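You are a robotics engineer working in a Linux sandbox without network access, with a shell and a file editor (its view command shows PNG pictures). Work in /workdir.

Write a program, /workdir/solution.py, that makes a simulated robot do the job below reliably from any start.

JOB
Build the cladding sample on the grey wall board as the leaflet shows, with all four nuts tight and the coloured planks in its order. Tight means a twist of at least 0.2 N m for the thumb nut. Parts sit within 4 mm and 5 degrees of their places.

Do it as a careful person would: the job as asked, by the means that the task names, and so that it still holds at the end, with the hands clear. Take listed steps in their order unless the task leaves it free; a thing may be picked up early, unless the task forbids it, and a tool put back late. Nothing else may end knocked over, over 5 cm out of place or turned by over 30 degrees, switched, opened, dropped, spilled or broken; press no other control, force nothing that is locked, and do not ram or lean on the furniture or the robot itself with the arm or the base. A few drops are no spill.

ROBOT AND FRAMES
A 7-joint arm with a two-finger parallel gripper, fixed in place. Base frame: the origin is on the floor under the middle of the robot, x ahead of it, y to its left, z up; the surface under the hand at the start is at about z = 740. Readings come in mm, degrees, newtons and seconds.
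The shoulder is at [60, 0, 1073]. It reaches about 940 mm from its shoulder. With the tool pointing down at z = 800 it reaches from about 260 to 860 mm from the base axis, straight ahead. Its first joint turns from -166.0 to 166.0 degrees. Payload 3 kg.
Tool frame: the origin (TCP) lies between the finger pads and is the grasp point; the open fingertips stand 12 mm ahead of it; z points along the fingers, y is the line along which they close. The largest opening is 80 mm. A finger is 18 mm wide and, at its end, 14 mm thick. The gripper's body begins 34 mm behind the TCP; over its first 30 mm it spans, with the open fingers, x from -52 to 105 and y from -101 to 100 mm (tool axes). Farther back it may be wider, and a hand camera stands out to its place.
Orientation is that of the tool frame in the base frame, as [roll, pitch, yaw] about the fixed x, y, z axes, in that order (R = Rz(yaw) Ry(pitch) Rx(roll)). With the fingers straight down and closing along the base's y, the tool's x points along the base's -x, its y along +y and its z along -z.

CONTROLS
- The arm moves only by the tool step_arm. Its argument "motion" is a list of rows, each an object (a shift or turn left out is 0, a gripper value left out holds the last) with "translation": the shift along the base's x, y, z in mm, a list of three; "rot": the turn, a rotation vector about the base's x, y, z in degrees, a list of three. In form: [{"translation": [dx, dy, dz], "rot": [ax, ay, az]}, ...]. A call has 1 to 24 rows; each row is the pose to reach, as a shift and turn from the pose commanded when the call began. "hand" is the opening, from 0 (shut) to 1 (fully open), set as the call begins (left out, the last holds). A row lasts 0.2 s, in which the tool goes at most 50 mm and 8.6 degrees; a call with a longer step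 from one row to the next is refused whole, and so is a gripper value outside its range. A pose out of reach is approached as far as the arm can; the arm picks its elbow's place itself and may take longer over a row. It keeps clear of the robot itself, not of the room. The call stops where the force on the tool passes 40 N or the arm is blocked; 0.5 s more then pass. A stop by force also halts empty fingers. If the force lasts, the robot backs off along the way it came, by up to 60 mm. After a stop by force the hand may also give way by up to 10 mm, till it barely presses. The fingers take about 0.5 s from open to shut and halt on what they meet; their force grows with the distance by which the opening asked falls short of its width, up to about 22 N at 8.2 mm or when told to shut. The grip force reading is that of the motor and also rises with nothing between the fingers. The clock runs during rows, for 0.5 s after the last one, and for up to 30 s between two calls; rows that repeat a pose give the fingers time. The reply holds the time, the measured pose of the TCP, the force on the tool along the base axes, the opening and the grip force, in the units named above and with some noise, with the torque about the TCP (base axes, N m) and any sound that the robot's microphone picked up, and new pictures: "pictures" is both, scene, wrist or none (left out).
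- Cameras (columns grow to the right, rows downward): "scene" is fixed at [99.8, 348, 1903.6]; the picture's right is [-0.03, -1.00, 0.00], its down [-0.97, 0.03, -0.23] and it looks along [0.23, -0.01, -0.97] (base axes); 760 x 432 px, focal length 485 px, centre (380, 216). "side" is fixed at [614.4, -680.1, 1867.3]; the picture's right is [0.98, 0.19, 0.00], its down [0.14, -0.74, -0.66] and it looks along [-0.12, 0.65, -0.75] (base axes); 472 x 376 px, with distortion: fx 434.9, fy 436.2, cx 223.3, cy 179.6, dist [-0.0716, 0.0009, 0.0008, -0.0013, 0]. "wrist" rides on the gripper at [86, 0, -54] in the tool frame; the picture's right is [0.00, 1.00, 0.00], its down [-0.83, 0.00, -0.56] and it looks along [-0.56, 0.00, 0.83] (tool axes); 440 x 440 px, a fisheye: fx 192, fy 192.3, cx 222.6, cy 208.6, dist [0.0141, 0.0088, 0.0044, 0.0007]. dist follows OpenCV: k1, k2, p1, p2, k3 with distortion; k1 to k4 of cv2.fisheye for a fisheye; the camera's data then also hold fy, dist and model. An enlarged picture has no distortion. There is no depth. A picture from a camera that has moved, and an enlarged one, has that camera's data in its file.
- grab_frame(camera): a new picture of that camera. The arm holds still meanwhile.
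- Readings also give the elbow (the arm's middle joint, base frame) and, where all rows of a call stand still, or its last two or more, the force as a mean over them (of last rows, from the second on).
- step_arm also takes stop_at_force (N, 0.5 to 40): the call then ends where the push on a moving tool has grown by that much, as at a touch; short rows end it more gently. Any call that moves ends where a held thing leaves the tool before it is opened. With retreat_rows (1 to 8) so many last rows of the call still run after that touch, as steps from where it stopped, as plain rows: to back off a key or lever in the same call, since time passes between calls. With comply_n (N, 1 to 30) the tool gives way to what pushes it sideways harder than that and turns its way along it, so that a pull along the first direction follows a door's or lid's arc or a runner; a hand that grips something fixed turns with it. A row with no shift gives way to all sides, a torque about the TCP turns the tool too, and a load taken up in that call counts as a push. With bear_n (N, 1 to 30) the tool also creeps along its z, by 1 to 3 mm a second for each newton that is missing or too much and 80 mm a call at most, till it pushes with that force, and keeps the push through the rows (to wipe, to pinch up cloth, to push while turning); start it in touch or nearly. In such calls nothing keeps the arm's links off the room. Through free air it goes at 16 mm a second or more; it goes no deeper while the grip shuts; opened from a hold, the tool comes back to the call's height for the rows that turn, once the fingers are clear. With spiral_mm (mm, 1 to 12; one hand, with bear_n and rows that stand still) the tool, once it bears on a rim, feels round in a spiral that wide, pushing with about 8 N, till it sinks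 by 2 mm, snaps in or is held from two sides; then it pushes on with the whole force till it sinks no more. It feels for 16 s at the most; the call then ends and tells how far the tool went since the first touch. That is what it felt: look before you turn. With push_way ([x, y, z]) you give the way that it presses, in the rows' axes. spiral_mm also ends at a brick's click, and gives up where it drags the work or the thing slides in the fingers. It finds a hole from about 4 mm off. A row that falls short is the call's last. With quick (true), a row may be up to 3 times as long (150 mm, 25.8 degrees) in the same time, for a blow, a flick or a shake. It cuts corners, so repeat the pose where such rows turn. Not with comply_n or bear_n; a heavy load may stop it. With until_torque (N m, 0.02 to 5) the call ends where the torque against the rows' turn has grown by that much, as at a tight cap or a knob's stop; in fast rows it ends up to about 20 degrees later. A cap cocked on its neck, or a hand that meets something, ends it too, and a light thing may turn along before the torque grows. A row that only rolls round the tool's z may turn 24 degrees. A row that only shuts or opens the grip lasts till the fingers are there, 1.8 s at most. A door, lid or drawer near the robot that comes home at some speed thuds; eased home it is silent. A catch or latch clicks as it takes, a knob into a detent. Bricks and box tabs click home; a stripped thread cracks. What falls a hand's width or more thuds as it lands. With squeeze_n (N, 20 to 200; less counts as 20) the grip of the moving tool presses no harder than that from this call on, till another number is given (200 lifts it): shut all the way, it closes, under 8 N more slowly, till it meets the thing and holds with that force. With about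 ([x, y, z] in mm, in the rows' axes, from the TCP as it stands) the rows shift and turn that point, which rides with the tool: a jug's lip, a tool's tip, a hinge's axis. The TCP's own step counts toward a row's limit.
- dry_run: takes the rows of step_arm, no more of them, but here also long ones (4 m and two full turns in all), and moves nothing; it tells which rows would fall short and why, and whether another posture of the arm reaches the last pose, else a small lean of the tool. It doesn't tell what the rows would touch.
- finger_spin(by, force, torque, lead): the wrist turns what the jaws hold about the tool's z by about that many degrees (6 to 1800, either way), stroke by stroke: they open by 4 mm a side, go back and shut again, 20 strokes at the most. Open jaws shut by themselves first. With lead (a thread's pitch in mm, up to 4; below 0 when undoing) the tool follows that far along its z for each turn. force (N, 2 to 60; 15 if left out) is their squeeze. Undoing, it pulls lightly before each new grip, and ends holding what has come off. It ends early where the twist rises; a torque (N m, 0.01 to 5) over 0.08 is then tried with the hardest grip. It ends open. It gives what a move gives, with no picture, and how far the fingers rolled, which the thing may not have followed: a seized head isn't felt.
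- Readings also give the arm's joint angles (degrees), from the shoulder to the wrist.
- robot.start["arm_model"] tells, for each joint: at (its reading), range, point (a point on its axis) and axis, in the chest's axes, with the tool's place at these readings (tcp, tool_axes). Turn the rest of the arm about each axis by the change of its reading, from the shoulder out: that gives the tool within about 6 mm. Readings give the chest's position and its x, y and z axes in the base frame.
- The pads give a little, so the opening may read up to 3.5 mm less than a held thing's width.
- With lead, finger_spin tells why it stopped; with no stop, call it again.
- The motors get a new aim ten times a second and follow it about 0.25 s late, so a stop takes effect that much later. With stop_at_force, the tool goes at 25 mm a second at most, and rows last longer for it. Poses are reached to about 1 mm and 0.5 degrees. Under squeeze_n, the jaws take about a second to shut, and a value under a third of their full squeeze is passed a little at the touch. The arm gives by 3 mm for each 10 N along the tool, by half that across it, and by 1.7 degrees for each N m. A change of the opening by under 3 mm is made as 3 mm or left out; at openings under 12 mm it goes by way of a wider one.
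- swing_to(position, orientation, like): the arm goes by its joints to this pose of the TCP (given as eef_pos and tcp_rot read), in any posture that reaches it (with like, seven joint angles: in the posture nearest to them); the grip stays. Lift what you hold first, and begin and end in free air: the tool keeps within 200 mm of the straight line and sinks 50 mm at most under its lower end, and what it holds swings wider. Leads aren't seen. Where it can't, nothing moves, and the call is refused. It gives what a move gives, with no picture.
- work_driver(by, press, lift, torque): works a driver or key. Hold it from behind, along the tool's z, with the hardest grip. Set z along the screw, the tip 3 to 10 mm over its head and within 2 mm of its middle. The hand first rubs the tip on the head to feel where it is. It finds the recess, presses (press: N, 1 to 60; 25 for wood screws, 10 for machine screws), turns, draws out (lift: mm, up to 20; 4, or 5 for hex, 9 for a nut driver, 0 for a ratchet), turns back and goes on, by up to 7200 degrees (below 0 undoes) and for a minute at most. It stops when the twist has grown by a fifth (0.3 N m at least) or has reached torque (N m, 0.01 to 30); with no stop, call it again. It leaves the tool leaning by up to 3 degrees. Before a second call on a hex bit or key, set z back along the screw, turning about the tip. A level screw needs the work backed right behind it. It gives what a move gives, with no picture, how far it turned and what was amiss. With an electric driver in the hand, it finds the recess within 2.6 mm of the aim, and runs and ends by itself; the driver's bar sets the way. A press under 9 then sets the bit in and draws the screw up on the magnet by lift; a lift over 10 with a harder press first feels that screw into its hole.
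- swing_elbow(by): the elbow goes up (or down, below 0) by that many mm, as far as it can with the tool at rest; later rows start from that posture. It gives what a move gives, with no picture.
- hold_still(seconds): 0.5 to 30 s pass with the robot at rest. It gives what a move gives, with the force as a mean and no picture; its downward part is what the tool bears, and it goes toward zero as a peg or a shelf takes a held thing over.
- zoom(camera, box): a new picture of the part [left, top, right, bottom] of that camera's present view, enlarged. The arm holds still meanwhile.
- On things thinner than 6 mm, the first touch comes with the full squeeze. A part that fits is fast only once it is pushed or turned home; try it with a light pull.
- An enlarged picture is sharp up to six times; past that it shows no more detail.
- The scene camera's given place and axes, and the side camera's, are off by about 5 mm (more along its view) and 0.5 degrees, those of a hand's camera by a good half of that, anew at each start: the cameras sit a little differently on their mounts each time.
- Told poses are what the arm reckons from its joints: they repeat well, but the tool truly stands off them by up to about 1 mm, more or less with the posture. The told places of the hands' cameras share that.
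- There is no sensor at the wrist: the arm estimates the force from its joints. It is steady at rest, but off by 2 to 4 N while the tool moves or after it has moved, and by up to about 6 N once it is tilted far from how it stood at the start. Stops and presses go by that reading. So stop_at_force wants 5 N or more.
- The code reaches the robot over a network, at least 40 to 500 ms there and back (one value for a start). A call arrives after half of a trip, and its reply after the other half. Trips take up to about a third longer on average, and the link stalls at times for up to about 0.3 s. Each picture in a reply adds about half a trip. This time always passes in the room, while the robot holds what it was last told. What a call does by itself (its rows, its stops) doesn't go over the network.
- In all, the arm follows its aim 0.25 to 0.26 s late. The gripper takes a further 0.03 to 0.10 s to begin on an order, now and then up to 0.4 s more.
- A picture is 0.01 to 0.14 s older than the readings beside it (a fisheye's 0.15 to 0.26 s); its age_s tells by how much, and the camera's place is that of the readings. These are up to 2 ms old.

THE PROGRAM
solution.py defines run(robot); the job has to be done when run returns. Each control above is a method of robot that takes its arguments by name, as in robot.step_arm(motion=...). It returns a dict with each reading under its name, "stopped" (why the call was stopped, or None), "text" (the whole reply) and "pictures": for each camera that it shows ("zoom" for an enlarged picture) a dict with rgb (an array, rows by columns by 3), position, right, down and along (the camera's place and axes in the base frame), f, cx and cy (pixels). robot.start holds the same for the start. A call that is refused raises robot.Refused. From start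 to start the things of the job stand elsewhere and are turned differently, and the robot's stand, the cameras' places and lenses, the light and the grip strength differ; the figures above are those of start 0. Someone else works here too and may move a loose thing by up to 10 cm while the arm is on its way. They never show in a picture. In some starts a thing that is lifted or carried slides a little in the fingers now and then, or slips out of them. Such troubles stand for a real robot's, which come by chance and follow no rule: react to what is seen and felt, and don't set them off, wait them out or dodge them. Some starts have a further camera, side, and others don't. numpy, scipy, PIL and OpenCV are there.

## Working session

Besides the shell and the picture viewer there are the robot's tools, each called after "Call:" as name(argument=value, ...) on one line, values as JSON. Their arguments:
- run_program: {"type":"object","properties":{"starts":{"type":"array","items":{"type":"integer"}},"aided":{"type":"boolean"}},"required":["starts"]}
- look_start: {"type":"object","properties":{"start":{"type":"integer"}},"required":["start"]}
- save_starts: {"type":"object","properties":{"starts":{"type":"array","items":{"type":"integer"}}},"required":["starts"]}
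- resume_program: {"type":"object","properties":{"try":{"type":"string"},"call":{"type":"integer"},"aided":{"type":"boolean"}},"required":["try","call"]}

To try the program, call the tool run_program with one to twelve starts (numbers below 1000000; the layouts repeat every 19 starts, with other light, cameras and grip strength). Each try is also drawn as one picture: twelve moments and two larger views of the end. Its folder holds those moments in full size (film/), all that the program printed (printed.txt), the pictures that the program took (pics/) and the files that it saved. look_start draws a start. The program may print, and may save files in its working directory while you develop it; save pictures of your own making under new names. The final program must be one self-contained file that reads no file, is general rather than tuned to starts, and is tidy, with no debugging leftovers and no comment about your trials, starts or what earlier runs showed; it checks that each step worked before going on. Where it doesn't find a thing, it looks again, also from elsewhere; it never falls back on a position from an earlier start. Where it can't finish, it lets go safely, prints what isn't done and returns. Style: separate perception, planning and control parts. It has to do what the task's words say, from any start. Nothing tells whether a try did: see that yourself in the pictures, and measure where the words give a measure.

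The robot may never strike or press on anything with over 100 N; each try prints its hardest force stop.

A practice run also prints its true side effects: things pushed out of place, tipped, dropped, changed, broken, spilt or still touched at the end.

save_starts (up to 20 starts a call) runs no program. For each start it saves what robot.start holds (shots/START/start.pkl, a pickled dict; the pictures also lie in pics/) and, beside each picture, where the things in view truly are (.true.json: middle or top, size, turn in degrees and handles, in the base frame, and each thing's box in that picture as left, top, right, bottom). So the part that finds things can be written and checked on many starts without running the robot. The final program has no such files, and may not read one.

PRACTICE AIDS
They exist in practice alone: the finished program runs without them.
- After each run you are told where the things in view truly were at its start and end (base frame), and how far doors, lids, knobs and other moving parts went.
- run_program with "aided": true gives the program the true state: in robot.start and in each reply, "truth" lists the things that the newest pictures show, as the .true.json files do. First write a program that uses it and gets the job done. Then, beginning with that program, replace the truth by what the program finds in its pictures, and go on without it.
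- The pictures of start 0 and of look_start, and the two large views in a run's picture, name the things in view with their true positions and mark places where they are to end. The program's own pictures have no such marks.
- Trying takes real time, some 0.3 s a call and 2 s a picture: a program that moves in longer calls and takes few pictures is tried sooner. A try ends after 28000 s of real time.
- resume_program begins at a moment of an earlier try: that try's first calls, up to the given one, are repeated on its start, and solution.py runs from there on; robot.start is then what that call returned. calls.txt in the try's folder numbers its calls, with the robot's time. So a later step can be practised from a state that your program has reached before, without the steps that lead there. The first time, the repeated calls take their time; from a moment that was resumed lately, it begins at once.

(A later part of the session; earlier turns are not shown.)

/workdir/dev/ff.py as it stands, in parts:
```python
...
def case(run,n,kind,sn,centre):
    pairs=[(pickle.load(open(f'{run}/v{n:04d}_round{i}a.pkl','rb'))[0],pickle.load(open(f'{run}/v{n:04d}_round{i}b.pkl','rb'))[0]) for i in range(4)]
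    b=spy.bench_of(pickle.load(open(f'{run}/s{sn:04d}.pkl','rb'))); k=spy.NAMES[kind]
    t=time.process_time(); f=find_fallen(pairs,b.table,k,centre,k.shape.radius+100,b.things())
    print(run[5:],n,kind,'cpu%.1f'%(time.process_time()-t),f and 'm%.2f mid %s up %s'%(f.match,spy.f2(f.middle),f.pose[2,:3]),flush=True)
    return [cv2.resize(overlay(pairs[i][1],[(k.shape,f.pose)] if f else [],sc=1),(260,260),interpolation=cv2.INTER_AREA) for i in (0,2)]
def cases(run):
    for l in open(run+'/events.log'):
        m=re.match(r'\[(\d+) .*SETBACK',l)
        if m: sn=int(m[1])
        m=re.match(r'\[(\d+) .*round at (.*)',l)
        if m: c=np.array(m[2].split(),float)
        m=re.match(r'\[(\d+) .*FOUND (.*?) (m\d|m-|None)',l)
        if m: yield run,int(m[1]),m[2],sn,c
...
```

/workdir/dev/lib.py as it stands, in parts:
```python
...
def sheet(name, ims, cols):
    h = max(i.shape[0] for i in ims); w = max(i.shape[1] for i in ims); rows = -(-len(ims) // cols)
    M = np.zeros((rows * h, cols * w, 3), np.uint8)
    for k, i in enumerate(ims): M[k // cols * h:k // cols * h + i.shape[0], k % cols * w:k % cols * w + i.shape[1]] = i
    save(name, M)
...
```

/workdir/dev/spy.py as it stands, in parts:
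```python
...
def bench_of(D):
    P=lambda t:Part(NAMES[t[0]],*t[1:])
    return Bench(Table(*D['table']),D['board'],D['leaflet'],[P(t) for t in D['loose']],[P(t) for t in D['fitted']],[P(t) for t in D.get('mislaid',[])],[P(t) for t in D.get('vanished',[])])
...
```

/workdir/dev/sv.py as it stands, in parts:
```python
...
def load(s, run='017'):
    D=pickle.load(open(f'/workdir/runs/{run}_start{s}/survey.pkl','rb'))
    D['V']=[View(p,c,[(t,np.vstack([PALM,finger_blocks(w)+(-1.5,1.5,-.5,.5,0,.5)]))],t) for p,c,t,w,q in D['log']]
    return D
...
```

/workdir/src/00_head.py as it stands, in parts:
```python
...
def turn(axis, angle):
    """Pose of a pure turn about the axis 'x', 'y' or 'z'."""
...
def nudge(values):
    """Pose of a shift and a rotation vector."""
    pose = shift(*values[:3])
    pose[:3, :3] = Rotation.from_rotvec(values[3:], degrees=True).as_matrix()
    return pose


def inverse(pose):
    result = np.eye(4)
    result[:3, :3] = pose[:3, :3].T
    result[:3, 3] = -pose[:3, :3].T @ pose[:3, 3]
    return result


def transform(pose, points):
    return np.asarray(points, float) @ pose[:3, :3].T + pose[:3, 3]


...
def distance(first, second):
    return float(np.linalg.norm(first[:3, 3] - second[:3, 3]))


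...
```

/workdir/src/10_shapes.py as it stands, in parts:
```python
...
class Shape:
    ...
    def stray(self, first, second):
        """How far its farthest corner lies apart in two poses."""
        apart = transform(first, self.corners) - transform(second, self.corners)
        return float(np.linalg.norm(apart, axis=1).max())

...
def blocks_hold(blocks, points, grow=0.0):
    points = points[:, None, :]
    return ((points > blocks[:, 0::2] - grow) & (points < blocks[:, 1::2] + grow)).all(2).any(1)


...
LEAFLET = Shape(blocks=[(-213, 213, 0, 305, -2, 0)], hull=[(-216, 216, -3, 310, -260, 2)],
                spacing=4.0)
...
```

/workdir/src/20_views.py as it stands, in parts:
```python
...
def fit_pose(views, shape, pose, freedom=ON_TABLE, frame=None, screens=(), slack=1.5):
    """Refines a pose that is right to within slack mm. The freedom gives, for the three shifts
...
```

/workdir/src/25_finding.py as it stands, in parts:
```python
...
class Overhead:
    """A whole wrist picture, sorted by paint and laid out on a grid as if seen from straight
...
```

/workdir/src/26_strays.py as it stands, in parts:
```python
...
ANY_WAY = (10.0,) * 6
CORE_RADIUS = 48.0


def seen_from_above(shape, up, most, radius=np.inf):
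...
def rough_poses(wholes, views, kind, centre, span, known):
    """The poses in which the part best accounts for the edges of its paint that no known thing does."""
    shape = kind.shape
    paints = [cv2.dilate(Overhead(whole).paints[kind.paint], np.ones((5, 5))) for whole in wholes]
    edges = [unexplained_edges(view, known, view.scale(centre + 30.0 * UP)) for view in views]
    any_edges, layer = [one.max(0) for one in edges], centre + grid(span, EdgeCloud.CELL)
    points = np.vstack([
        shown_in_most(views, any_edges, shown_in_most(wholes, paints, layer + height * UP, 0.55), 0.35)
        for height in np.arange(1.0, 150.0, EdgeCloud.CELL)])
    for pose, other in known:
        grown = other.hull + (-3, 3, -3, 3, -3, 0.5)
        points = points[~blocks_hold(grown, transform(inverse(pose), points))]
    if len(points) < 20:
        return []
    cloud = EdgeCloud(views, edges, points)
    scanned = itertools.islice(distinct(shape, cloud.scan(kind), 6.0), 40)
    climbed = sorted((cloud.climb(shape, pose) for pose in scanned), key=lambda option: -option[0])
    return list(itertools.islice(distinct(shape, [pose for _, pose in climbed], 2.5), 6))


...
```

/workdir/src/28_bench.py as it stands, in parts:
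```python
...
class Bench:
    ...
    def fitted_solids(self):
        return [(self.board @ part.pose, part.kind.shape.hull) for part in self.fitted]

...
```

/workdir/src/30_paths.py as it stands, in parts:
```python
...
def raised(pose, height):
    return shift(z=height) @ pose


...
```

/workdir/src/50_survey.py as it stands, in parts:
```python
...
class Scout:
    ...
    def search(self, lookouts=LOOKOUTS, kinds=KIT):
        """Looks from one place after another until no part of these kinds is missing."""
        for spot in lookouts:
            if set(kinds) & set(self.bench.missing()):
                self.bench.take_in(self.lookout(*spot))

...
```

```bash
cd /workdir && cat dev/spy.py dev/use.sh dev/ff.py dev/e.sh dev/rs.py dev/all.sh; (time python3 dev/ff.py 59:785 58:208 56:999 54:936 51:875 51:910 58:973 55:904) 2>&1 | tail -40
```

```text
"""dev wrapper: logs calls, fits and states"""
import lib, traceback
from lib import *
class Rob:
    def __init__(s,r,n=0): s.r=r; s.n=n; s.start=r.start; s.Refused=r.Refused; s.t=r.start['time']
    def __getattr__(s,name):
        f=getattr(s.r,name)
        def g(**k):
            s.n+=1; rep=f(**k); s.t=rep.get('time',s.t)
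            if name not in('zoom','grab_frame'):
                o={a:(round(b,2) if isinstance(b,float) else b) for a,b in k.items() if a!='motion'}
                log(' .%d %s %d %s p%s w%.1f g%.0f F%s T%.2f q%s %s %s'%(s.n,'' if name=='step_arm' else name,len(k.get('motion',[])),o or '',rep['eef_pos'],rep['gripper_width'],rep['gripper_force'],rep['contact_force'],rep['torque'][2],[round(q) for q in rep['joint angles']],rep['stopped'] and rep['stopped'][:70] or '',rep.get('sound') or ''),f='calls.log')
            return rep
        return g
R=[None]; CARRIES={}; DROPS={}
def log(m,f=None):
    for n in (['calls.log'] if f else ['calls.log','events.log']): open(n,'a').write(('' if f else '[%d %.0fs] '%(R[0].n,R[0].t))+m+'\n')
def f2(v): return ' '.join('%.1f'%x for x in v)
def wrapf(obj,name,after):
    old=getattr(obj,name)
    def new(*a,**k):
        t0=time.process_time(); r=old(*a,**k); after(r,time.process_time()-t0,*a,**k); return r
    setattr(obj,name,new)
def tilt(t): return np.degrees(np.arccos(-t[2,2]))*np.sign(t[2,0])
last={}
def keep(tag,view,items):
    import copy
    n='v%04d_%s'%(R[0].n,tag); cv2.imwrite(n+'.jpg',overlay(view,items,sc=1,text=n)[:,:,::-1],[1,92])
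    v=copy.copy(view); v._responses={}; v.__dict__.pop('levels',None); pickle.dump((v,[(getattr(i[0],'members',None) and 'G' or [k.name for k in KIT+[WALL_BOARD] if k.shape is i[0]][0],i[1]) for i in items]),open(n+'.pkl','wb'))
def state(job):
    b=job.scout.bench; a=job.arm; P=lambda p:p and (p.kind.name,p.pose,p.match,p.detail)
    return dict(table=(b.table.pose,b.table.half,b.table.walls),board=b.board,leaflet=b.leaflet,loose=[P(p) for p in b.loose],fitted=[P(p) for p in b.fitted],order=[k.name for k in job.order],arm=(None,a.mount,a.offset,a.aim,P(a.held)),mislaid=[P(p) for p in b.mislaid],vanished=[P(p) for p in b.vanished])
NAMES={k.name:k for k in KIT}
def bench_of(D):
    P=lambda t:Part(NAMES[t[0]],*t[1:])
    return Bench(Table(*D['table']),D['board'],D['leaflet'],[P(t) for t in D['loose']],[P(t) for t in D['fitted']],[P(t) for t in D.get('mislaid',[])],[P(t) for t in D.get('vanished',[])])
def restore(job,D):
    a=job.arm; old,a.mount,a.offset,a.aim,h=D['arm']
    if old is not None: a.aim=a.aim@inverse(a.offset); a.offset=np.eye(4)
    a.pose=a.pose@a.offset; a.held=h and Part(NAMES[h[0]],*h[1:])
    job.bench=job.scout.bench=bench_of(D); job.order=[NAMES[n] for n in D['order']]; job.handler=Handler(job.scout)
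def install():
    def m(r,dt,b,kind,*a):
        if r is None: log('plan none'); return
        if not r.part.stands and not isinstance(r,Drag): log('rescue roll%.0f lay incl%.0f roll%.0f up[%s]'%(np.degrees(np.arcsin(r.grip.tool[2,1])),np.degrees(np.arccos(np.clip(-(r.target@inverse(r.grip.held))[2,2],-1,1))),np.degrees(np.arcsin((r.target@inverse(r.grip.held))[2,1])),f2(10*r.target[2,:3])))
        log('plan %s %s c%.1f tilt%.0f tw%.0f s%.2f w%.0f p%.1f at %s %s cpu%.1f'%(r.part.kind.name,'DRAG' if isinstance(r,Drag) else 'table' if r.seat is None else 'seat',r.cost,tilt(r.grip.tool),twist_of(r.grip.tool),strain([r.grip.tool])[0],r.grip.width,r.grip.play,f2(xyzw(r.part.pose)),f2(r.slide) if isinstance(r,Drag) else f2(xyzw(r.target)),dt))
    wrapf(lib,'plan_move',m)
    def h(r,dt,view,held,*_):
        log('inhand %s d[%s] sup%.2f n%d cpu%.1f'%(held.kind.name,f2(six(shift(*-held.middle)@r.pose@inverse(held.pose)@shift(*held.middle))),r.support,r.count,dt)); keep('hand',view,[(held.kind.shape,view.tool@r.pose)])
    wrapf(lib,'locate_in_hand',h)
    def fp(r,dt,views,shape,pose,*a,**k): last['fit']=r; last['pose']=pose; last['view']=views[0]; last['shape']=shape
    wrapf(lib,'fit_pose',fp)
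    def rf(r,dt,view,kind,pose,*a):
        if sys._getframe(2).f_code.co_name=='inspect': log('close %s d[%s] sup%.2f n%d'%(kind.name,f2(xyzw(inverse(pose)@r.pose)),r.support,r.count)); keep('close',view,[(kind.shape,r.pose)])
    wrapf(lib,'refine',rf)
    def sb(r,dt,s,view,screens):
        f=last['fit']; log('board d[%s] sup%.2f n%d cpu%.1f'%(f2(xyzw(inverse(last['pose'])@f.pose)),f.support,f.count,dt))
        if f.support<.55: keep('board',view,[(last['shape'],f.pose)])
    wrapf(Scout,'sight_board',sb)
    def mb(r,dt,s,parts,*a):
        log('onboard '+'; '.join('%s d[%s] z%.1f sup%.2f n%d'%(p.kind.name,f2(six(inverse(p.pose)@f.pose)),f.pose[2,3],f.support,f.count) for p,f in zip(parts,r))); keep('on',last['view'],[(last['shape'],last['fit'].pose)])
    wrapf(Scout,'measure_on_board',mb)
    def ti(r,dt,b,view): log('take_in cpu%.1f missing %s'%(dt,[k.name for k in b.missing()])); keep('all',view,[(p.kind.shape,p.pose) for p in b.loose])
    wrapf(Bench,'take_in',ti)
    def fe(r,dt,a,target,*_): log('feel %s off[%s] w%.1f'%(r,f2((a.pose-target)[:3,3]),a.width))
    wrapf(Arm,'feel',fe)
    def lr(r,dt,s,point):
        log('round at %s'%f2(point))
    wrapf(Scout,'look_round',lr)
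    def ff(r,dt,pairs,table,kind,*a):
        it=[(kind.shape,r.pose)] if r else []
        for i,(a,b) in enumerate(pairs): keep('round%da'%i,a,[]); keep('round%db'%i,b,it)
        log('FOUND %s %s cpu%.1f'%(kind.name,r and 'm%.2f mid[%s] up[%s] stands %s'%(r.match,f2(r.middle),f2(10*r.pose[2,:3]),r.stands),dt))
    wrapf(lib,'find_fallen',ff)
    def sw(r,dt,a,pose,part=1.0): log('swing %.2f off %.1f/%.1f q%s'%(part,distance(a.pose,pose),angle_between(a.pose,pose),np.round(a.joints)),f='calls.log')
    wrapf(Arm,'swing_to',sw)
    gu=Job.give_up
    def give(job,e): log('GIVEUP '+''.join(traceback.format_exception(e))); gu(job,e)
    Job.give_up=give
    co=Handler._carry_over
    def carry(h,target,height):
        a=h.arm; k=a.held.kind.name.split()[-1]; CARRIES[k]=CARRIES.get(k,0)+1; inj=DROPS.get((k,CARRIES[k]))
        if inj:
            frac,up,roll=inj; tool=clear_above(target@inverse(a.held.pose),a.hand,h.bench.obstacles(),height)
            c=plan_route(a.aim,tool,a.hand,h.bench.obstacles(),h.bench.hub); ps=[p for s,e in zip([a.aim]+c,c) for p in between(s,e,30.)]
            a.follow(ps[:max(1,int(frac*len(ps)))])
            if up: a.travel([raised(a.aim,up)])
            if roll: a.travel([a.aim@turn('y',roll)])
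            part=a.held_at(a.aim); log('INJECT drop '+k); a.set_opening(min(80,a.width+14)); a.set_opening(0.0)
            raise Mislaid('the %s slipped (injected)'%k,part)
        return co(h,target,height)
    Handler._carry_over=carry
    old=Job._advance
    def adv(job,kind):
        pickle.dump(state(job),open('s%04d.pkl'%R[0].n,'wb')); log('ADVANCE '+kind.name); return old(job,kind)
    Job._advance=adv
    old2=Job._recover
    def rec(job,s):
        pickle.dump(dict(state(job),setback=(str(s),isinstance(s,Mislaid) and (s.part.kind.name,s.part.pose))),open('s%04d.pkl'%R[0].n,'wb')); log('SETBACK '+str(s)+(' at '+f2(six(s.part.pose)) if isinstance(s,Mislaid) else '')); return old2(job,s)
    Job._recover=rec
def main(robot,resume=None,drops=None):
    install(); n=0
    if drops=='random':
        g=np.random.default_rng(int(abs(np.asarray(robot.start['pictures']['wrist']['rgb'],int).sum())))
        for k,ns in dict(pad=(1,4),bracket=(1,4),nut=(1,4),slab=(1,),rail=(1,),plank=(1,4)).items():
            for i in ns: DROPS[k,i]=(g.uniform(.2,1),g.choice([0,0,30]),0)
    elif drops: DROPS.update(drops)
    if resume and robot.start['time']>1: n=int(resume[-8:-4])
    r=R[0]=Rob(robot,n); t0=time.time()
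    try:
        if n:
            job=Job(r); D=pickle.load(open(resume,'rb')); restore(job,D)
            try:
                if D.get('setback'): m,p=D['setback']; job._recover(Mislaid(m,Part(NAMES[p[0]],p[1])) if p else Setback(m))
                job.build()
            except Exception as e: job.give_up(e)
        else: lib.run(r)
    except Exception as e:
        log(traceback.format_exc()); print('EXC',repr(e)[:200])
    print('calls',r.n,'real %.0f cpu %.0f'%(time.time()-t0,time.process_time()))
#!/bin/bash
# use.sh [runs/NNN_startX/s####.pkl|-] [drops expr]  -> dev wrapper as solution.py
if [ -n "$1" ] && [ "$1" != "-" ]; then r=",resume='/workdir/$1'"; fi
if [ -n "$2" ]; then d=",drops=$2"; fi
printf "import sys; sys.path.insert(0,'/workdir/dev')\nimport spy\ndef run(robot): spy.main(robot$r$d)\n" > /workdir/solution.py
import lib,spy,glob,re
from lib import *
def case(run,n,kind,sn,centre):
    pairs=[(pickle.load(open(f'{run}/v{n:04d}_round{i}a.pkl','rb'))[0],pickle.load(open(f'{run}/v{n:04d}_round{i}b.pkl','rb'))[0]) for i in range(4)]
    b=spy.bench_of(pickle.load(open(f'{run}/s{sn:04d}.pkl','rb'))); k=spy.NAMES[kind]
    t=time.process_time(); f=find_fallen(pairs,b.table,k,centre,k.shape.radius+100,b.things())
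    print(run[5:],n,kind,'cpu%.1f'%(time.process_time()-t),f and 'm%.2f mid %s up %s'%(f.match,spy.f2(f.middle),f.pose[2,:3]),flush=True)
    return [cv2.resize(overlay(pairs[i][1],[(k.shape,f.pose)] if f else [],sc=1),(260,260),interpolation=cv2.INTER_AREA) for i in (0,2)]
def cases(run):
    for l in open(run+'/events.log'):
        m=re.match(r'\[(\d+) .*SETBACK',l)
        if m: sn=int(m[1])
        m=re.match(r'\[(\d+) .*round at (.*)',l)
        if m: c=np.array(m[2].split(),float)
        m=re.match(r'\[(\d+) .*FOUND (.*?) (m\d|m-|None)',l)
        if m: yield run,int(m[1]),m[2],sn,c
if __name__=='__main__':
    ims=[]
    for a in sys.argv[1:]:
        r,_,n=a.partition(':'); r='runs/'+(r if '_' in r else '033_start'+r); ims+=sum((case(*c) for c in cases(r) if not n or c[1]==min(x[1] for x in cases(r) if x[1]>=int(n))),[])
    sheet('/workdir/pics/a.png',ims,6)
#!/bin/bash
# e.sh run from to [calls]  -> events between call numbers
f=runs/$1/events.log; [ -n "$4" ] && f=runs/$1/calls.log
awk -v a=$2 -v b=$3 '{ if (match($0,/^(\[| \.)[0-9]+/)) n=substr($0,RSTART+($0~/^\[/?1:2),RLENGTH)+0; if (n>=a && n<=b) print }' $f | sed -E 's/ cpu[0-9.]+//; s/^\[([0-9]+) [0-9]+s\]/\1/; s/stop_at_force/saf/; s/the commanded pose.*//' | cut -c1-${W:-190}
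import spy
from lib import *
def tl(t): return 'incl%.0f roll%.0f tilt%.0f tw%.0f s%.2f'%(np.degrees(np.arccos(-t[2,2])),np.degrees(np.arcsin(t[2,1])),np.degrees(np.arcsin(t[2,0])),twist_of(t),strain([t])[0])
def rest(kind,up):
    arms=kind.shape.mass_centre-kind.shape.skin
    for st in np.r_[np.full(300,.7),np.geomspace(.7,.02,40)]:
        a=arms[(arms@up).argmax()]; up=unit(up-np.radians(st)*unit(a-(a@up)*up))
    return up
def lay(kind,pose):
    up=rest(kind,pose[2,:3]); m=transform(pose,kind.shape.middle)
    p=about(m,turn_between(pose[:3,:3]@up,UP))@pose
    return plainest(kind,raised(p,TABLE_Z-transform(p,kind.shape.skin)[:,2].min()))
if __name__=='__main__':
  for name,sn,Rs in (('thumb nut',235,[turn('x',180),turn('x',90)]),('bracket',130,[turn('y',90),turn('x',-148),turn('x',57)]),('rail',130,[turn('x',90),turn('x',180)]),('slab',130,[turn('x',90)]),('red plank',130,[turn('x',90),turn('x',180)]),('pad',47,[turn('y',90)])):
    import glob
    f=min(glob.glob('runs/031_start48/s*.pkl'),key=lambda f:abs(int(f[-8:-4])-sn))
    for Rr in Rs:
        b=spy.bench_of(pickle.load(open(f,'rb'))); k=spy.NAMES[name]; p=min(b.of_kind(k),key=lambda p:np.linalg.norm(p.middle-b.hub))
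        p.pose=lay(k,p.pose@about(k.shape.middle,Rr)); print(name,'up',p.pose[2,:3],'at',p.middle)
        for i in range(4):
            if p.stands: break
            t=time.process_time(); m=plan_rescue(b,p,[])
            if not m: print('   NONE'); break
            p.pose=lay(k,m.target)
            print('   pick',tl(m.grip.tool),'w%d'%m.grip.width,'| lay',tl(m.target@inverse(m.grip.held)),'drop%.0f'%(transform(m.target,k.shape.skin)[:,2].min()-740),'up',m.target[2,:3],'->',p.pose[2,:3],'cpu%.1f'%(time.process_time()-t))
cd /workdir; python3 dev/off.py 0 1 2 3 4 5 6 7 8 9 > /tmp/o1 2>&1 & python3 dev/off.py 10 11 12 13 14 15 16 17 18 > /tmp/o2 2>&1; wait; cat /tmp/o1 /tmp/o2
033_start59 802 rail cpu37.7 m0.42 mid 659.8 467.5 793.3 up [0.15 0.99 0.04]
033_start58 224 bracket cpu15.3 m0.51 mid 548.5 252.6 765.4 up [0.22 0.   0.98]
033_start56 1016 rail cpu40.8 m0.84 mid 742.3 -215.1 751.0 up [0.   1.   0.05]
033_start54 951 rail cpu37.6 m0.89 mid 361.3 468.7 750.7 up [-0.    1.   -0.01]
033_start51 890 rail cpu44.7 m0.90 mid 348.4 275.7 768.8 up [-0.12 -0.09  0.99]
033_start51 929 rail cpu39.0 m0.96 mid 210.2 445.0 750.5 up [-0.  1.  0.]
033_start58 990 rail cpu36.3 m0.91 mid 548.8 261.1 750.4 up [ 0.  1. -0.]
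033_start55 920 rail cpu39.7 m0.90 mid 515.8 367.6 811.9 up [0. 0. 1.]

real	3m0.050s
user	4m50.365s
sys	0m2.237s
```

```bash
cd /workdir && cat dev/rv.py && python3 dev/rv.py 330 4 59:785 58:208 && dev/e.sh 033_start59 770 830 && dev/e.sh 033_start58 195 260
```

```text
"""rv.py size cols run:call[:idx] ... -> round views, cropped round the overlay"""
import sys,glob,cv2,numpy as np
sz,cols=int(sys.argv[1]),int(sys.argv[2]); ims=[]
for a in sys.argv[3:]:
    r,n,*ix=a.split(':'); 
    fs=sorted(glob.glob(f'/workdir/runs/{r if "_" in r else "033_start"+r}/v*_round0b.jpg')); f=min((f for f in fs if int(f.split('/v')[-1][:4])>=int(n)),key=lambda f:int(f.split('/v')[-1][:4]))
    for i in (ix[0] if ix else '02'):
        im=cv2.imread(f.replace('round0','round'+i)); red=(im[...,2]>200)&(im[...,1]<60)&(im[...,0]<60)
        if red.sum()>20:
            y,x=np.nonzero(red); c=np.array([np.median(x),np.median(y)]); h=int(max(np.ptp(np.percentile(x,(2,98))),np.ptp(np.percentile(y,(2,98))))*.65+14)
            im=cv2.getRectSubPix(im,(2*h,2*h),tuple(c))
        im=cv2.resize(im,(sz,sz),interpolation=cv2.INTER_CUBIC); cv2.putText(im,a,(3,12),0,.4,(0,255,255),1); ims.append(im)
ims+=[0*ims[0]]*(-len(ims)%cols)
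cv2.imwrite('/workdir/pics/a.png',np.vstack([np.hstack(ims[i:i+cols]) for i in range(0,len(ims),cols)]))
770 feel False off[0.3 -0.1 -0.3] w62.6
772 board d[-0.0 0.1 0.1 -0.0] sup0.92 n900
772 onboard slab d[-0.0 0.3 -0.3 0.1 0.0 -0.2] z-0.3 sup0.99 n362
772 ADVANCE rail
772 plan rail seat c2.0 tilt-0 tw24 s0.00 w22 p6.0 at 555.7 204.4 740.0 43.1 504.8 421.8 810.0 137.8
774 take_in missing []
775 close rail d[0.2 -0.3 0.0 0.1] sup0.83 n900
775 plan rail seat c1.4 tilt-0 tw24 s0.00 w22 p6.0 at 556.1 205.3 740.0 43.2 504.8 421.8 810.0 137.8
778 feel False off[-0.4 -0.1 -0.3] w33.5
780 feel False off[0.1 -0.1 -0.6] w21.9
782 INJECT drop rail
784 SETBACK the rail slipped (injected) at 515.2 383.3 839.0 -0.0 0.0 114.2
785 feel False off[-0.1 0.2 0.3] w0.0
802 round at 515.2 383.3 740.0
802 FOUND rail m0.07 mid[663.4 488.6 769.1] up[1.5 7.0 6.9] stands False
821 round at 561.4 503.1 740.0
821 FOUND rail m0.22 mid[570.8 603.4 773.0] up[2.4 3.2 -9.2] stands False
197 take_in missing ['rail']
198 close bracket d[0.2 -0.1 0.0 0.1] sup0.85 n305
198 plan bracket seat c0.1 tilt-0 tw54 s0.00 w40 p6.0 at 164.1 551.0 740.0 -135.2 456.4 326.3 770.0 127.5
201 feel False off[-0.3 0.4 -0.3] w52.3
203 feel False off[-0.5 0.3 -0.4] w39.8
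205 INJECT drop bracket
207 SETBACK the bracket slipped (injected) at 435.0 340.7 804.0 -0.0 -0.0 134.5
208 feel False off[-0.0 -0.3 0.4] w0.0
224 round at 435.0 340.7 740.0
224 FOUND bracket m0.43 mid[547.5 251.6 764.1] up[0.8 0.0 10.0] stands False
238 round at 385.8 301.4 740.0
238 FOUND bracket m0.88 mid[410.0 372.2 780.8] up[-10.0 -0.0 0.1] stands False
238 take_in missing ['green plank']
238 take_in missing ['green plank']
238 ADVANCE bracket
238 rescue roll-0 lay incl33 roll0 up[-7.0 -0.0 7.1]
238 plan bracket table c4.8 tilt12 tw81 s0.22 w4 p5.0 at 424.7 352.5 780.5 105.6 325.5 704.0 754.0 146.8
240 rescue roll-0 lay incl33 roll0 up[-7.0 -0.0 7.1]
240 plan bracket table c4.8 tilt12 tw81 s0.22 w4 p5.0 at 425.2 352.8 780.5 105.6 325.5 704.0 754.0 146.8
243 feel False off[0.3 -0.8 0.2] w14.4
245 feel False off[0.3 -0.7 -0.1] w3.5
251 inhand bracket d[-1.0 0.0 0.7 0.0 0.8 -0.0] sup0.84 n210
253 feel False off[0.4 0.7 2.0] w3.5
255 feel False off[0.4 0.4 -0.3] w13.4
255 SETBACK the bracket was left to settle at 325.7 704.8 754.1 -55.7 16.9 137.4
256 feel False off[-0.4 -0.2 -0.3] w13.4
```

View /workdir/pics/a.png

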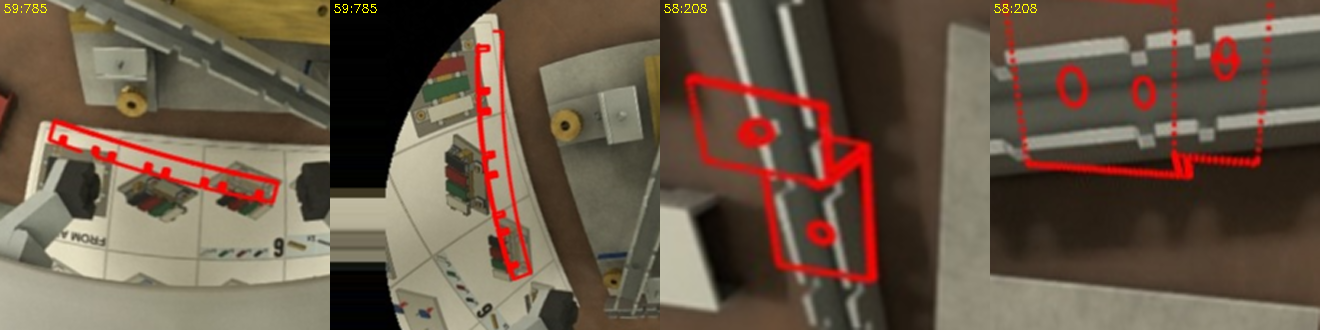

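```bash
cd /workdir && cat > /tmp/t.py <<'E'
import sys; sys.path.insert(0,'/workdir/dev')
import lib,spy
from lib import *
run='runs/033_start59'; n=802
pairs=[(pickle.load(open(f'{run}/v{n:04d}_round{i}a.pkl','rb'))[0],pickle.load(open(f'{run}/v{n:04d}_round{i}b.pkl','rb'))[0]) for i in range(4)]
ims=[p[0].rgb for p in pairs]+[cv2.resize(p[1].rgb,(440,440)) for p in pairs]
paints=[np.dstack([Overhead(p[0]).paints['grey']*255]*3).astype(np.uint8) for p in pairs]
sheet('/workdir/pics/a.png',ims[:4]+paints,4)
E
python3 /tmp/t.py; cat dev/lib.py; grep -i "rail" runs/033_start59/printed.txt | head; ls runs/033_start59 | grep -v '^v\|^s'
```

```text
"""dev: loads src/*.py into this namespace"""
import glob as _g, pickle, sys, os, time
for _f in sorted(_g.glob('/workdir/src/*.py')):
    exec(compile(open(_f).read(), _f, 'exec'))
np.set_printoptions(precision=2, suppress=True, linewidth=200)
def overlay(view, items, sc=2, text=None):
    im = cv2.resize(view.rgb, None, fx=sc, fy=sc, interpolation=cv2.INTER_CUBIC)
    for it in items:
        shape, pose = it[:2]; col = it[2] if len(it) > 2 else (255, 0, 0)
        pts, _ = visible_edges(view, shape, pose)
        for q in view.project(transform(pose, pts)):
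            cv2.circle(im, tuple(np.round(((q + .5) * sc - .5) * 16).astype(int).tolist()), 10, col, -1, cv2.LINE_AA, 4)
    if text: cv2.putText(im, text, (4, 14), 0, .5, (255, 255, 0), 1)
    return im
def save(name, im): cv2.imwrite(name, im[:, :, ::-1])
def sheet(name, ims, cols):
    h = max(i.shape[0] for i in ims); w = max(i.shape[1] for i in ims); rows = -(-len(ims) // cols)
    M = np.zeros((rows * h, cols * w, 3), np.uint8)
    for k, i in enumerate(ims): M[k // cols * h:k // cols * h + i.shape[0], k % cols * w:k % cols * w + i.shape[1]] = i
    save(name, M)
def xyzw(p): return np.r_[p[:3, 3], bearing(p[:3, 0])]
def six(p): return np.r_[p[:3, 3], Rotation.from_matrix(p[:3, :3]).as_rotvec(degrees=True)]
COL={'grey':(150,150,150),'blue':(60,90,220),'brass':(220,170,40),'yellow':(230,220,80),'white':(255,255,255),'green':(40,170,80),'red':(220,50,50),'black':(30,30,30)}
def plan_picture(b,extra=(),sc=.5,text=''):
    F=b.table.pose; im=np.full((int(800*sc),int(1250*sc),3),60,np.uint8)
    def px(p): q=transform(inverse(F),p); return np.round(np.c_[625+q[...,0],400-q[...,1]]*sc).astype(np.int32)
    def poly(pose,blocks,col,fill=True):
        for k in blocks:
            h=cv2.convexHull(px(transform(pose,block_corners(k))))
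            cv2.fillPoly(im,[h],col) if fill else cv2.polylines(im,[h],True,col,1)
    poly(F,[(-b.table.half[0],b.table.half[0],-b.table.half[1],b.table.half[1],0,0)],(120,80,60))
    poly(b.board,BOARD.hull,(110,110,110)); poly(b.leaflet,LEAFLET.blocks,(200,200,180))
    for r in (790,870): cv2.circle(im,tuple(px(SHOULDER[None])[0].tolist()),int(r*sc),(0,255,255),1)
    for p in b.fitted: poly(b.board@p.pose,p.kind.shape.hull,COL[p.kind.paint]); poly(b.board@p.pose,p.kind.shape.hull,(0,0,0),False)
    for p in b.loose: poly(p.pose,p.kind.shape.hull,COL[p.kind.paint]); poly(p.pose,p.kind.shape.hull,(0,0,0),False)
    for pose,blocks,col in extra: poly(pose,blocks,col,False)
    cv2.putText(im,text,(4,16),0,.6,(255,255,0),1)
    return im
calls.log
calls.txt
events.log
film
film.png
pics
printed.txt
```

View /workdir/pics/a.png

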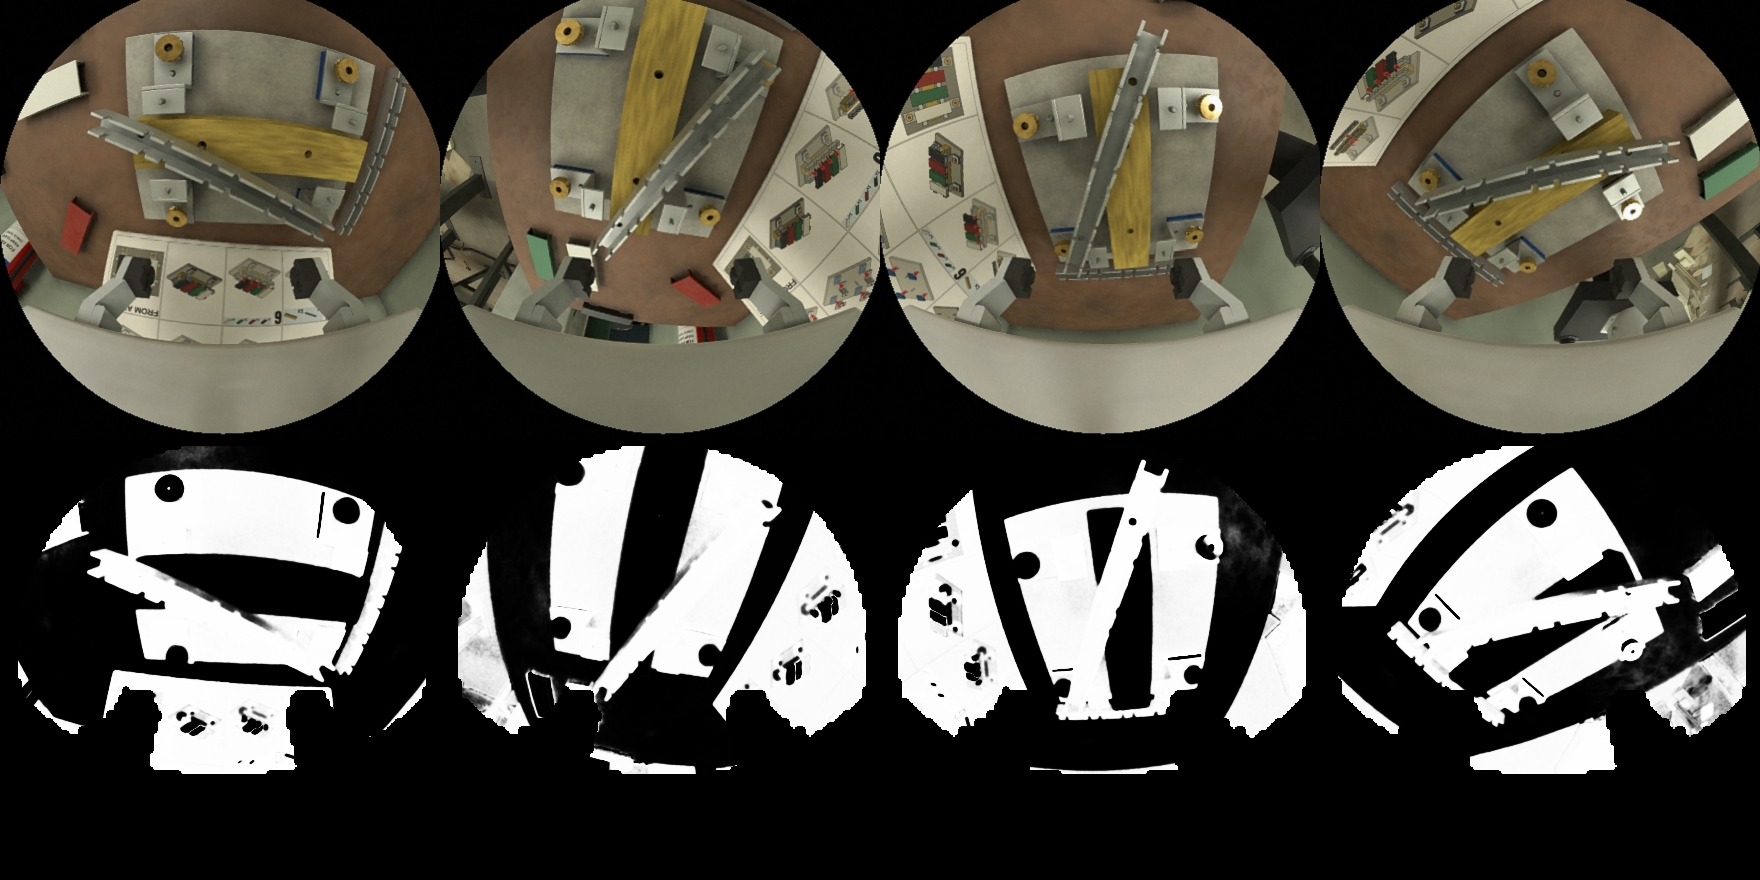

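```bash
cd /workdir && python3 - <<'E'
import re
p='src/26_strays.py'; s=open(p).read()
old="""        grown = other.hull + (-3, 3, -3, 3, -3, 0.5)
        points = points[~blocks_hold(grown, transform(inverse(pose), points))]
"""
new="""        grown = other.hull + ([(-3, 3, -3, 3, -3, 0.5)] + [BEFORE_PRINT] * (other is LEAFLET))
        points = points[~blocks_hold(grown, transform(inverse(pose), points))]
"""
assert old in s
s=s.replace(old,new).replace("CORE_RADIUS = 48.0\n","CORE_RADIUS = 48.0\nBEFORE_PRINT = (0, 0, 30, 0, 0, 30)\n")
open(p,'w').write(s)
E
cat > /tmp/t.py <<'E'
import sys; sys.path.insert(0,'/workdir/dev')
import lib,spy,ff
from lib import *
c=[c for c in ff.cases('runs/033_start59') if c[1]==802][0]
import cProfile,pstats
pr=cProfile.Profile(); pr.enable(); ff.case(*c); pr.disable(); pstats.Stats(pr).sort_stats('cumtime').print_stats(22)
E
python3 /tmp/t.py | cut -c1-150
```

```text
033_start59 802 rail cpu38.8 m0.86 mid 516.2 382.9 816.7 up [-0.04 -0.03  1.  ]
         2238102 function calls (2237492 primitive calls) in 24.090 seconds

   Ordered by: cumulative time
   List reduced from 494 to 22 due to restriction <22>

   ncalls  tottime  percall  cumtime  percall filename:lineno(function)
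        1    0.000    0.000   24.090   24.090 /workdir/dev/ff.py:3(case)
        1    0.001    0.001   24.054   24.054 /workdir/src/26_strays.py:161(find_fallen)
        1    0.100    0.100   17.857   17.857 /workdir/src/26_strays.py:135(rough_poses)
        1    0.322    0.322    9.383    9.383 /workdir/src/26_strays.py:56(__init__)
    18800    0.843    0.000    7.919    0.000 /workdir/src/20_views.py:80(project)
    18800    3.813    0.000    7.069    0.000 /workdir/src/20_views.py:32(pixels)
      576    0.505    0.001    6.456    0.011 /workdir/src/20_views.py:96(normals)
       12    0.001    0.000    5.892    0.491 /workdir/src/26_strays.py:171(fitted)
    90103    5.848    0.000    5.848    0.000 {method 'reduce' of 'numpy.ufunc' objects}
       12    0.003    0.000    5.848    0.487 /workdir/src/20_views.py:205(fit_pose)
      384    0.007    0.000    3.957    0.010 /workdir/src/20_views.py:195(edge_targets)
     5649    1.246    0.000    3.734    0.001 /workdir/src/10_shapes.py:138(blocks_hide)
      466    0.017    0.000    3.684    0.008 /workdir/src/20_views.py:158(visible_edges)
1793/1526    0.001    0.000    2.934    0.002 {built-in method builtins.max}
        1    0.205    0.205    2.922    2.922 /workdir/src/26_strays.py:75(scan)
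      609    0.080    0.000    2.503    0.004 /workdir/src/10_shapes.py:75(outline)
      604    0.449    0.001    2.367    0.004 /workdir/src/20_views.py:111(at)
      150    0.038    0.000    2.275    0.015 /workdir/src/26_strays.py:45(shown_in_most)
      609    0.020    0.000    2.147    0.004 /workdir/src/10_shapes.py:95(hides)
```

```bash
cd /workdir && grep -h -B1 "does not lie on its seat" runs/033_*/events.log runs/032_*/events.log runs/031_*/events.log | cut -c1-170; grep -c "does not lie" runs/03[123]_*/events.log | grep -v ':0'; python3 - <<'E'
import glob,re,numpy as np
rows={}
for f in glob.glob('/workdir/runs/033_*/events.log'):
    L=open(f).read().split('\n')
    for i,l in enumerate(L):
        m=re.search(r'onboard (.*?) d\[(.*?)\] z(\S+) sup(\S+) n(\d+)$',l)
        if m and ';' not in l and 'feel False' in L[i-2]+L[i-1] and m[1]!='thumb nut':
            rows.setdefault(m[1].split()[-1],[]).append([*map(float,m[2].split()),float(m[4])])
for k,v in rows.items():
    v=np.array(v); print(k,len(v),'\n  abs50',np.percentile(abs(v),50,axis=0).round(2),'\n  abs90',np.percentile(abs(v),90,axis=0).round(2),'\n  max',abs(v).max(0),'minsup',np.sort(v[:,-1])[:5])
E
```

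```text
[319 552s] onboard bracket d[0.2 2.7 -3.1 0.4 0.0 -0.2] z6.9 sup0.81 n201
[319 552s] SETBACK the bracket does not lie on its seat
--
[341 590s] onboard bracket d[0.1 2.4 -2.8 0.3 -0.0 -0.2] z7.2 sup0.82 n203
[341 590s] SETBACK the bracket does not lie on its seat
--
[364 630s] onboard bracket d[0.1 2.5 -3.0 0.4 -0.0 -0.2] z7.0 sup0.81 n203
[364 630s] SETBACK the bracket does not lie on its seat
--
[386 668s] onboard bracket d[0.1 2.4 -2.9 0.3 -0.0 -0.2] z7.1 sup0.80 n203
[386 668s] SETBACK the bracket does not lie on its seat
--
[410 708s] onboard bracket d[0.2 2.5 -3.0 0.4 -0.0 -0.2] z7.0 sup0.79 n203
[410 708s] SETBACK the bracket does not lie on its seat
--
[1274 2333s] onboard red plank d[0.8 2.9 -0.8 3.5 -1.6 -0.3] z59.2 sup0.96 n256
[1274 2333s] SETBACK the red plank does not lie on its seat
runs/033_start52/events.log:5
runs/033_start59/events.log:1
pad 48 
  abs50 [0.1  0.2  0.45 0.4  0.1  0.1  0.92] 
  abs90 [0.3  0.6  0.9  0.7  0.6  0.2  0.94] 
  max [0.6  1.3  1.2  1.1  0.8  0.4  0.97] minsup [0.86 0.89 0.89 0.9  0.9 ]
bracket 55 
  abs50 [0.1  0.4  0.4  0.3  0.1  0.2  0.81] 
  abs90 [0.2  1.8  1.92 0.82 0.2  0.4  0.87] 
  max [0.5  2.7  3.1  1.8  0.4  0.7  0.93] minsup [0.68 0.68 0.69 0.71 0.72]
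slab 7 
  abs50 [0.2 0.3 0.3 0.1 0.  0.1 1. ] 
  abs90 [0.74 0.44 0.34 0.4  0.14 0.24 1.  ] 
  max [0.8 0.5 0.4 0.4 0.2 0.3 1. ] minsup [0.99 0.99 1.   1.   1.  ]
rail 12 
  abs50 [0.5  0.1  0.35 0.   0.2  0.05 0.88] 
  abs90 [1.07 0.29 0.79 0.   0.39 0.19 0.92] 
  max [1.4  0.3  0.8  0.   0.4  0.4  0.92] minsup [0.79 0.79 0.85 0.86 0.87]
plank 13 
  abs50 [0.2  0.1  0.5  0.1  0.2  0.1  0.97] 
  abs90 [0.58 0.6  1.06 0.28 0.4  0.2  0.99] 
  max [0.7  1.1  1.1  0.4  0.8  0.2  0.99] minsup [0.91 0.92 0.97 0.97 0.97]
```

```bash
cd /workdir && cat > /tmp/t.py <<'E'
import sys; sys.path.insert(0,'/workdir/dev')
import lib,spy,glob,re
from lib import *
H={'pad':760,'bracket':770,'slab':760,'rail':810,'plank':820}
rows={}
for f in sorted(glob.glob('/workdir/runs/033_*/events.log')):
    L=open(f).read().split('\n'); run=f[:-11]
    for i,l in enumerate(L):
        m=re.search(r'^\[(\d+) .*onboard (.*?) d\[(.*?)\] z(\S+) sup(\S+) n(\d+)$',l)
        if m and ';' not in l and 'feel False' in L[i-2]+L[i-1] and m[2]!='thumb nut':
            k=m[2].split()[-1]
            if len(rows.get(k,[]))>22 and 'SETBACK' not in L[i+1]: continue
            v,items=pickle.load(open(f'{run}/v{int(m[1]):04d}_on.pkl','rb')); kind=spy.NAMES[m[2]]; pose=items[0][1]
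            sn=max(n for n in (int(g[-8:-4]) for g in glob.glob(run+'/s*.pkl')) if n<int(m[1])); b=spy.bench_of(pickle.load(open(f'{run}/s{sn:04d}.pkl','rb')))
            scr=[s for s in b.fitted_solids() if distance(s[0],pose)>5 or s[1] is not kind.shape.hull]
            d=np.array(m[3].split(),float); seat=pose@inverse(nudge(d))
            out=[]
            for dz,rx in ((0,0),(-3,0),(-6,0),(-10,0),(-3,8)):
                p=raised(seat,dz)@turn('x',rx)
                fit=fit_pose([v],kind.shape,p,(3,3,0,0,0,3),screens=scr,slack=2.5); out+=[fit.support,kind.shape.stray(fit.pose,p)]
            rows.setdefault(k,[]).append(out)
            if 'SETBACK' in L[i+1]: print(run[-7:],m[1],k,np.array(out))
for k,v in rows.items():
    v=np.array(v); print(k,len(v)); print(np.percentile(v,(0,50,100),axis=0))
E
python3 /tmp/t.py
```

```text
start52 319 bracket [0.78 0.2  0.74 2.39 0.36 1.1  0.21 1.56 0.29 1.14]
start52 341 bracket [0.76 0.12 0.79 2.33 0.42 0.72 0.12 1.87 0.31 0.99]
start52 364 bracket [0.8  0.15 0.72 2.22 0.4  0.63 0.21 1.38 0.3  1.  ]
start52 386 bracket [0.79 0.09 0.77 2.28 0.44 0.92 0.41 3.68 0.3  0.9 ]
start52 410 bracket [0.83 0.14 0.7  2.23 0.29 0.7  0.44 3.74 0.3  1.01]
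pad 23
[[0.8  0.09 0.53 0.47 0.25 1.51 0.28 1.13 0.33 0.48]
 [0.91 0.23 0.57 1.36 0.36 1.88 0.32 1.55 0.48 1.81]
 [0.94 1.18 0.64 1.86 0.57 2.55 0.36 2.46 0.58 4.59]]
bracket 23
[[0.71 0.08 0.56 0.52 0.29 0.27 0.12 0.76 0.26 0.58]
 [0.79 0.2  0.63 2.27 0.39 1.1  0.29 1.9  0.32 1.05]
 [0.89 0.88 0.79 2.67 0.6  3.04 0.53 7.06 0.62 2.58]]
slab 7
[[0.99 0.29 0.73 0.42 0.51 1.53 0.52 2.21 0.36 2.75]
 [1.   0.69 0.78 0.93 0.53 1.81 0.54 2.46 0.51 4.16]
 [1.   0.99 0.86 1.34 0.59 2.27 0.61 4.11 0.54 4.83]]
rail 12
[[ 0.78  0.02  0.78  0.09  0.61  0.57  0.5   0.42  0.45  0.56]
 [ 0.88  0.6   0.86  0.67  0.83  1.35  0.71  1.62  0.64  0.94]
 [ 0.92  1.67  0.92  1.73  0.89  2.55  0.85 10.83  0.73  1.74]]
plank 13
[[0.87 0.18 0.56 0.19 0.5  0.73 0.53 1.42 0.5  2.06]
 [0.98 0.43 0.69 0.78 0.59 1.2  0.6  1.98 0.54 2.59]
 [0.99 1.39 0.84 2.03 0.62 1.71 0.61 2.33 0.69 3.93]]
```

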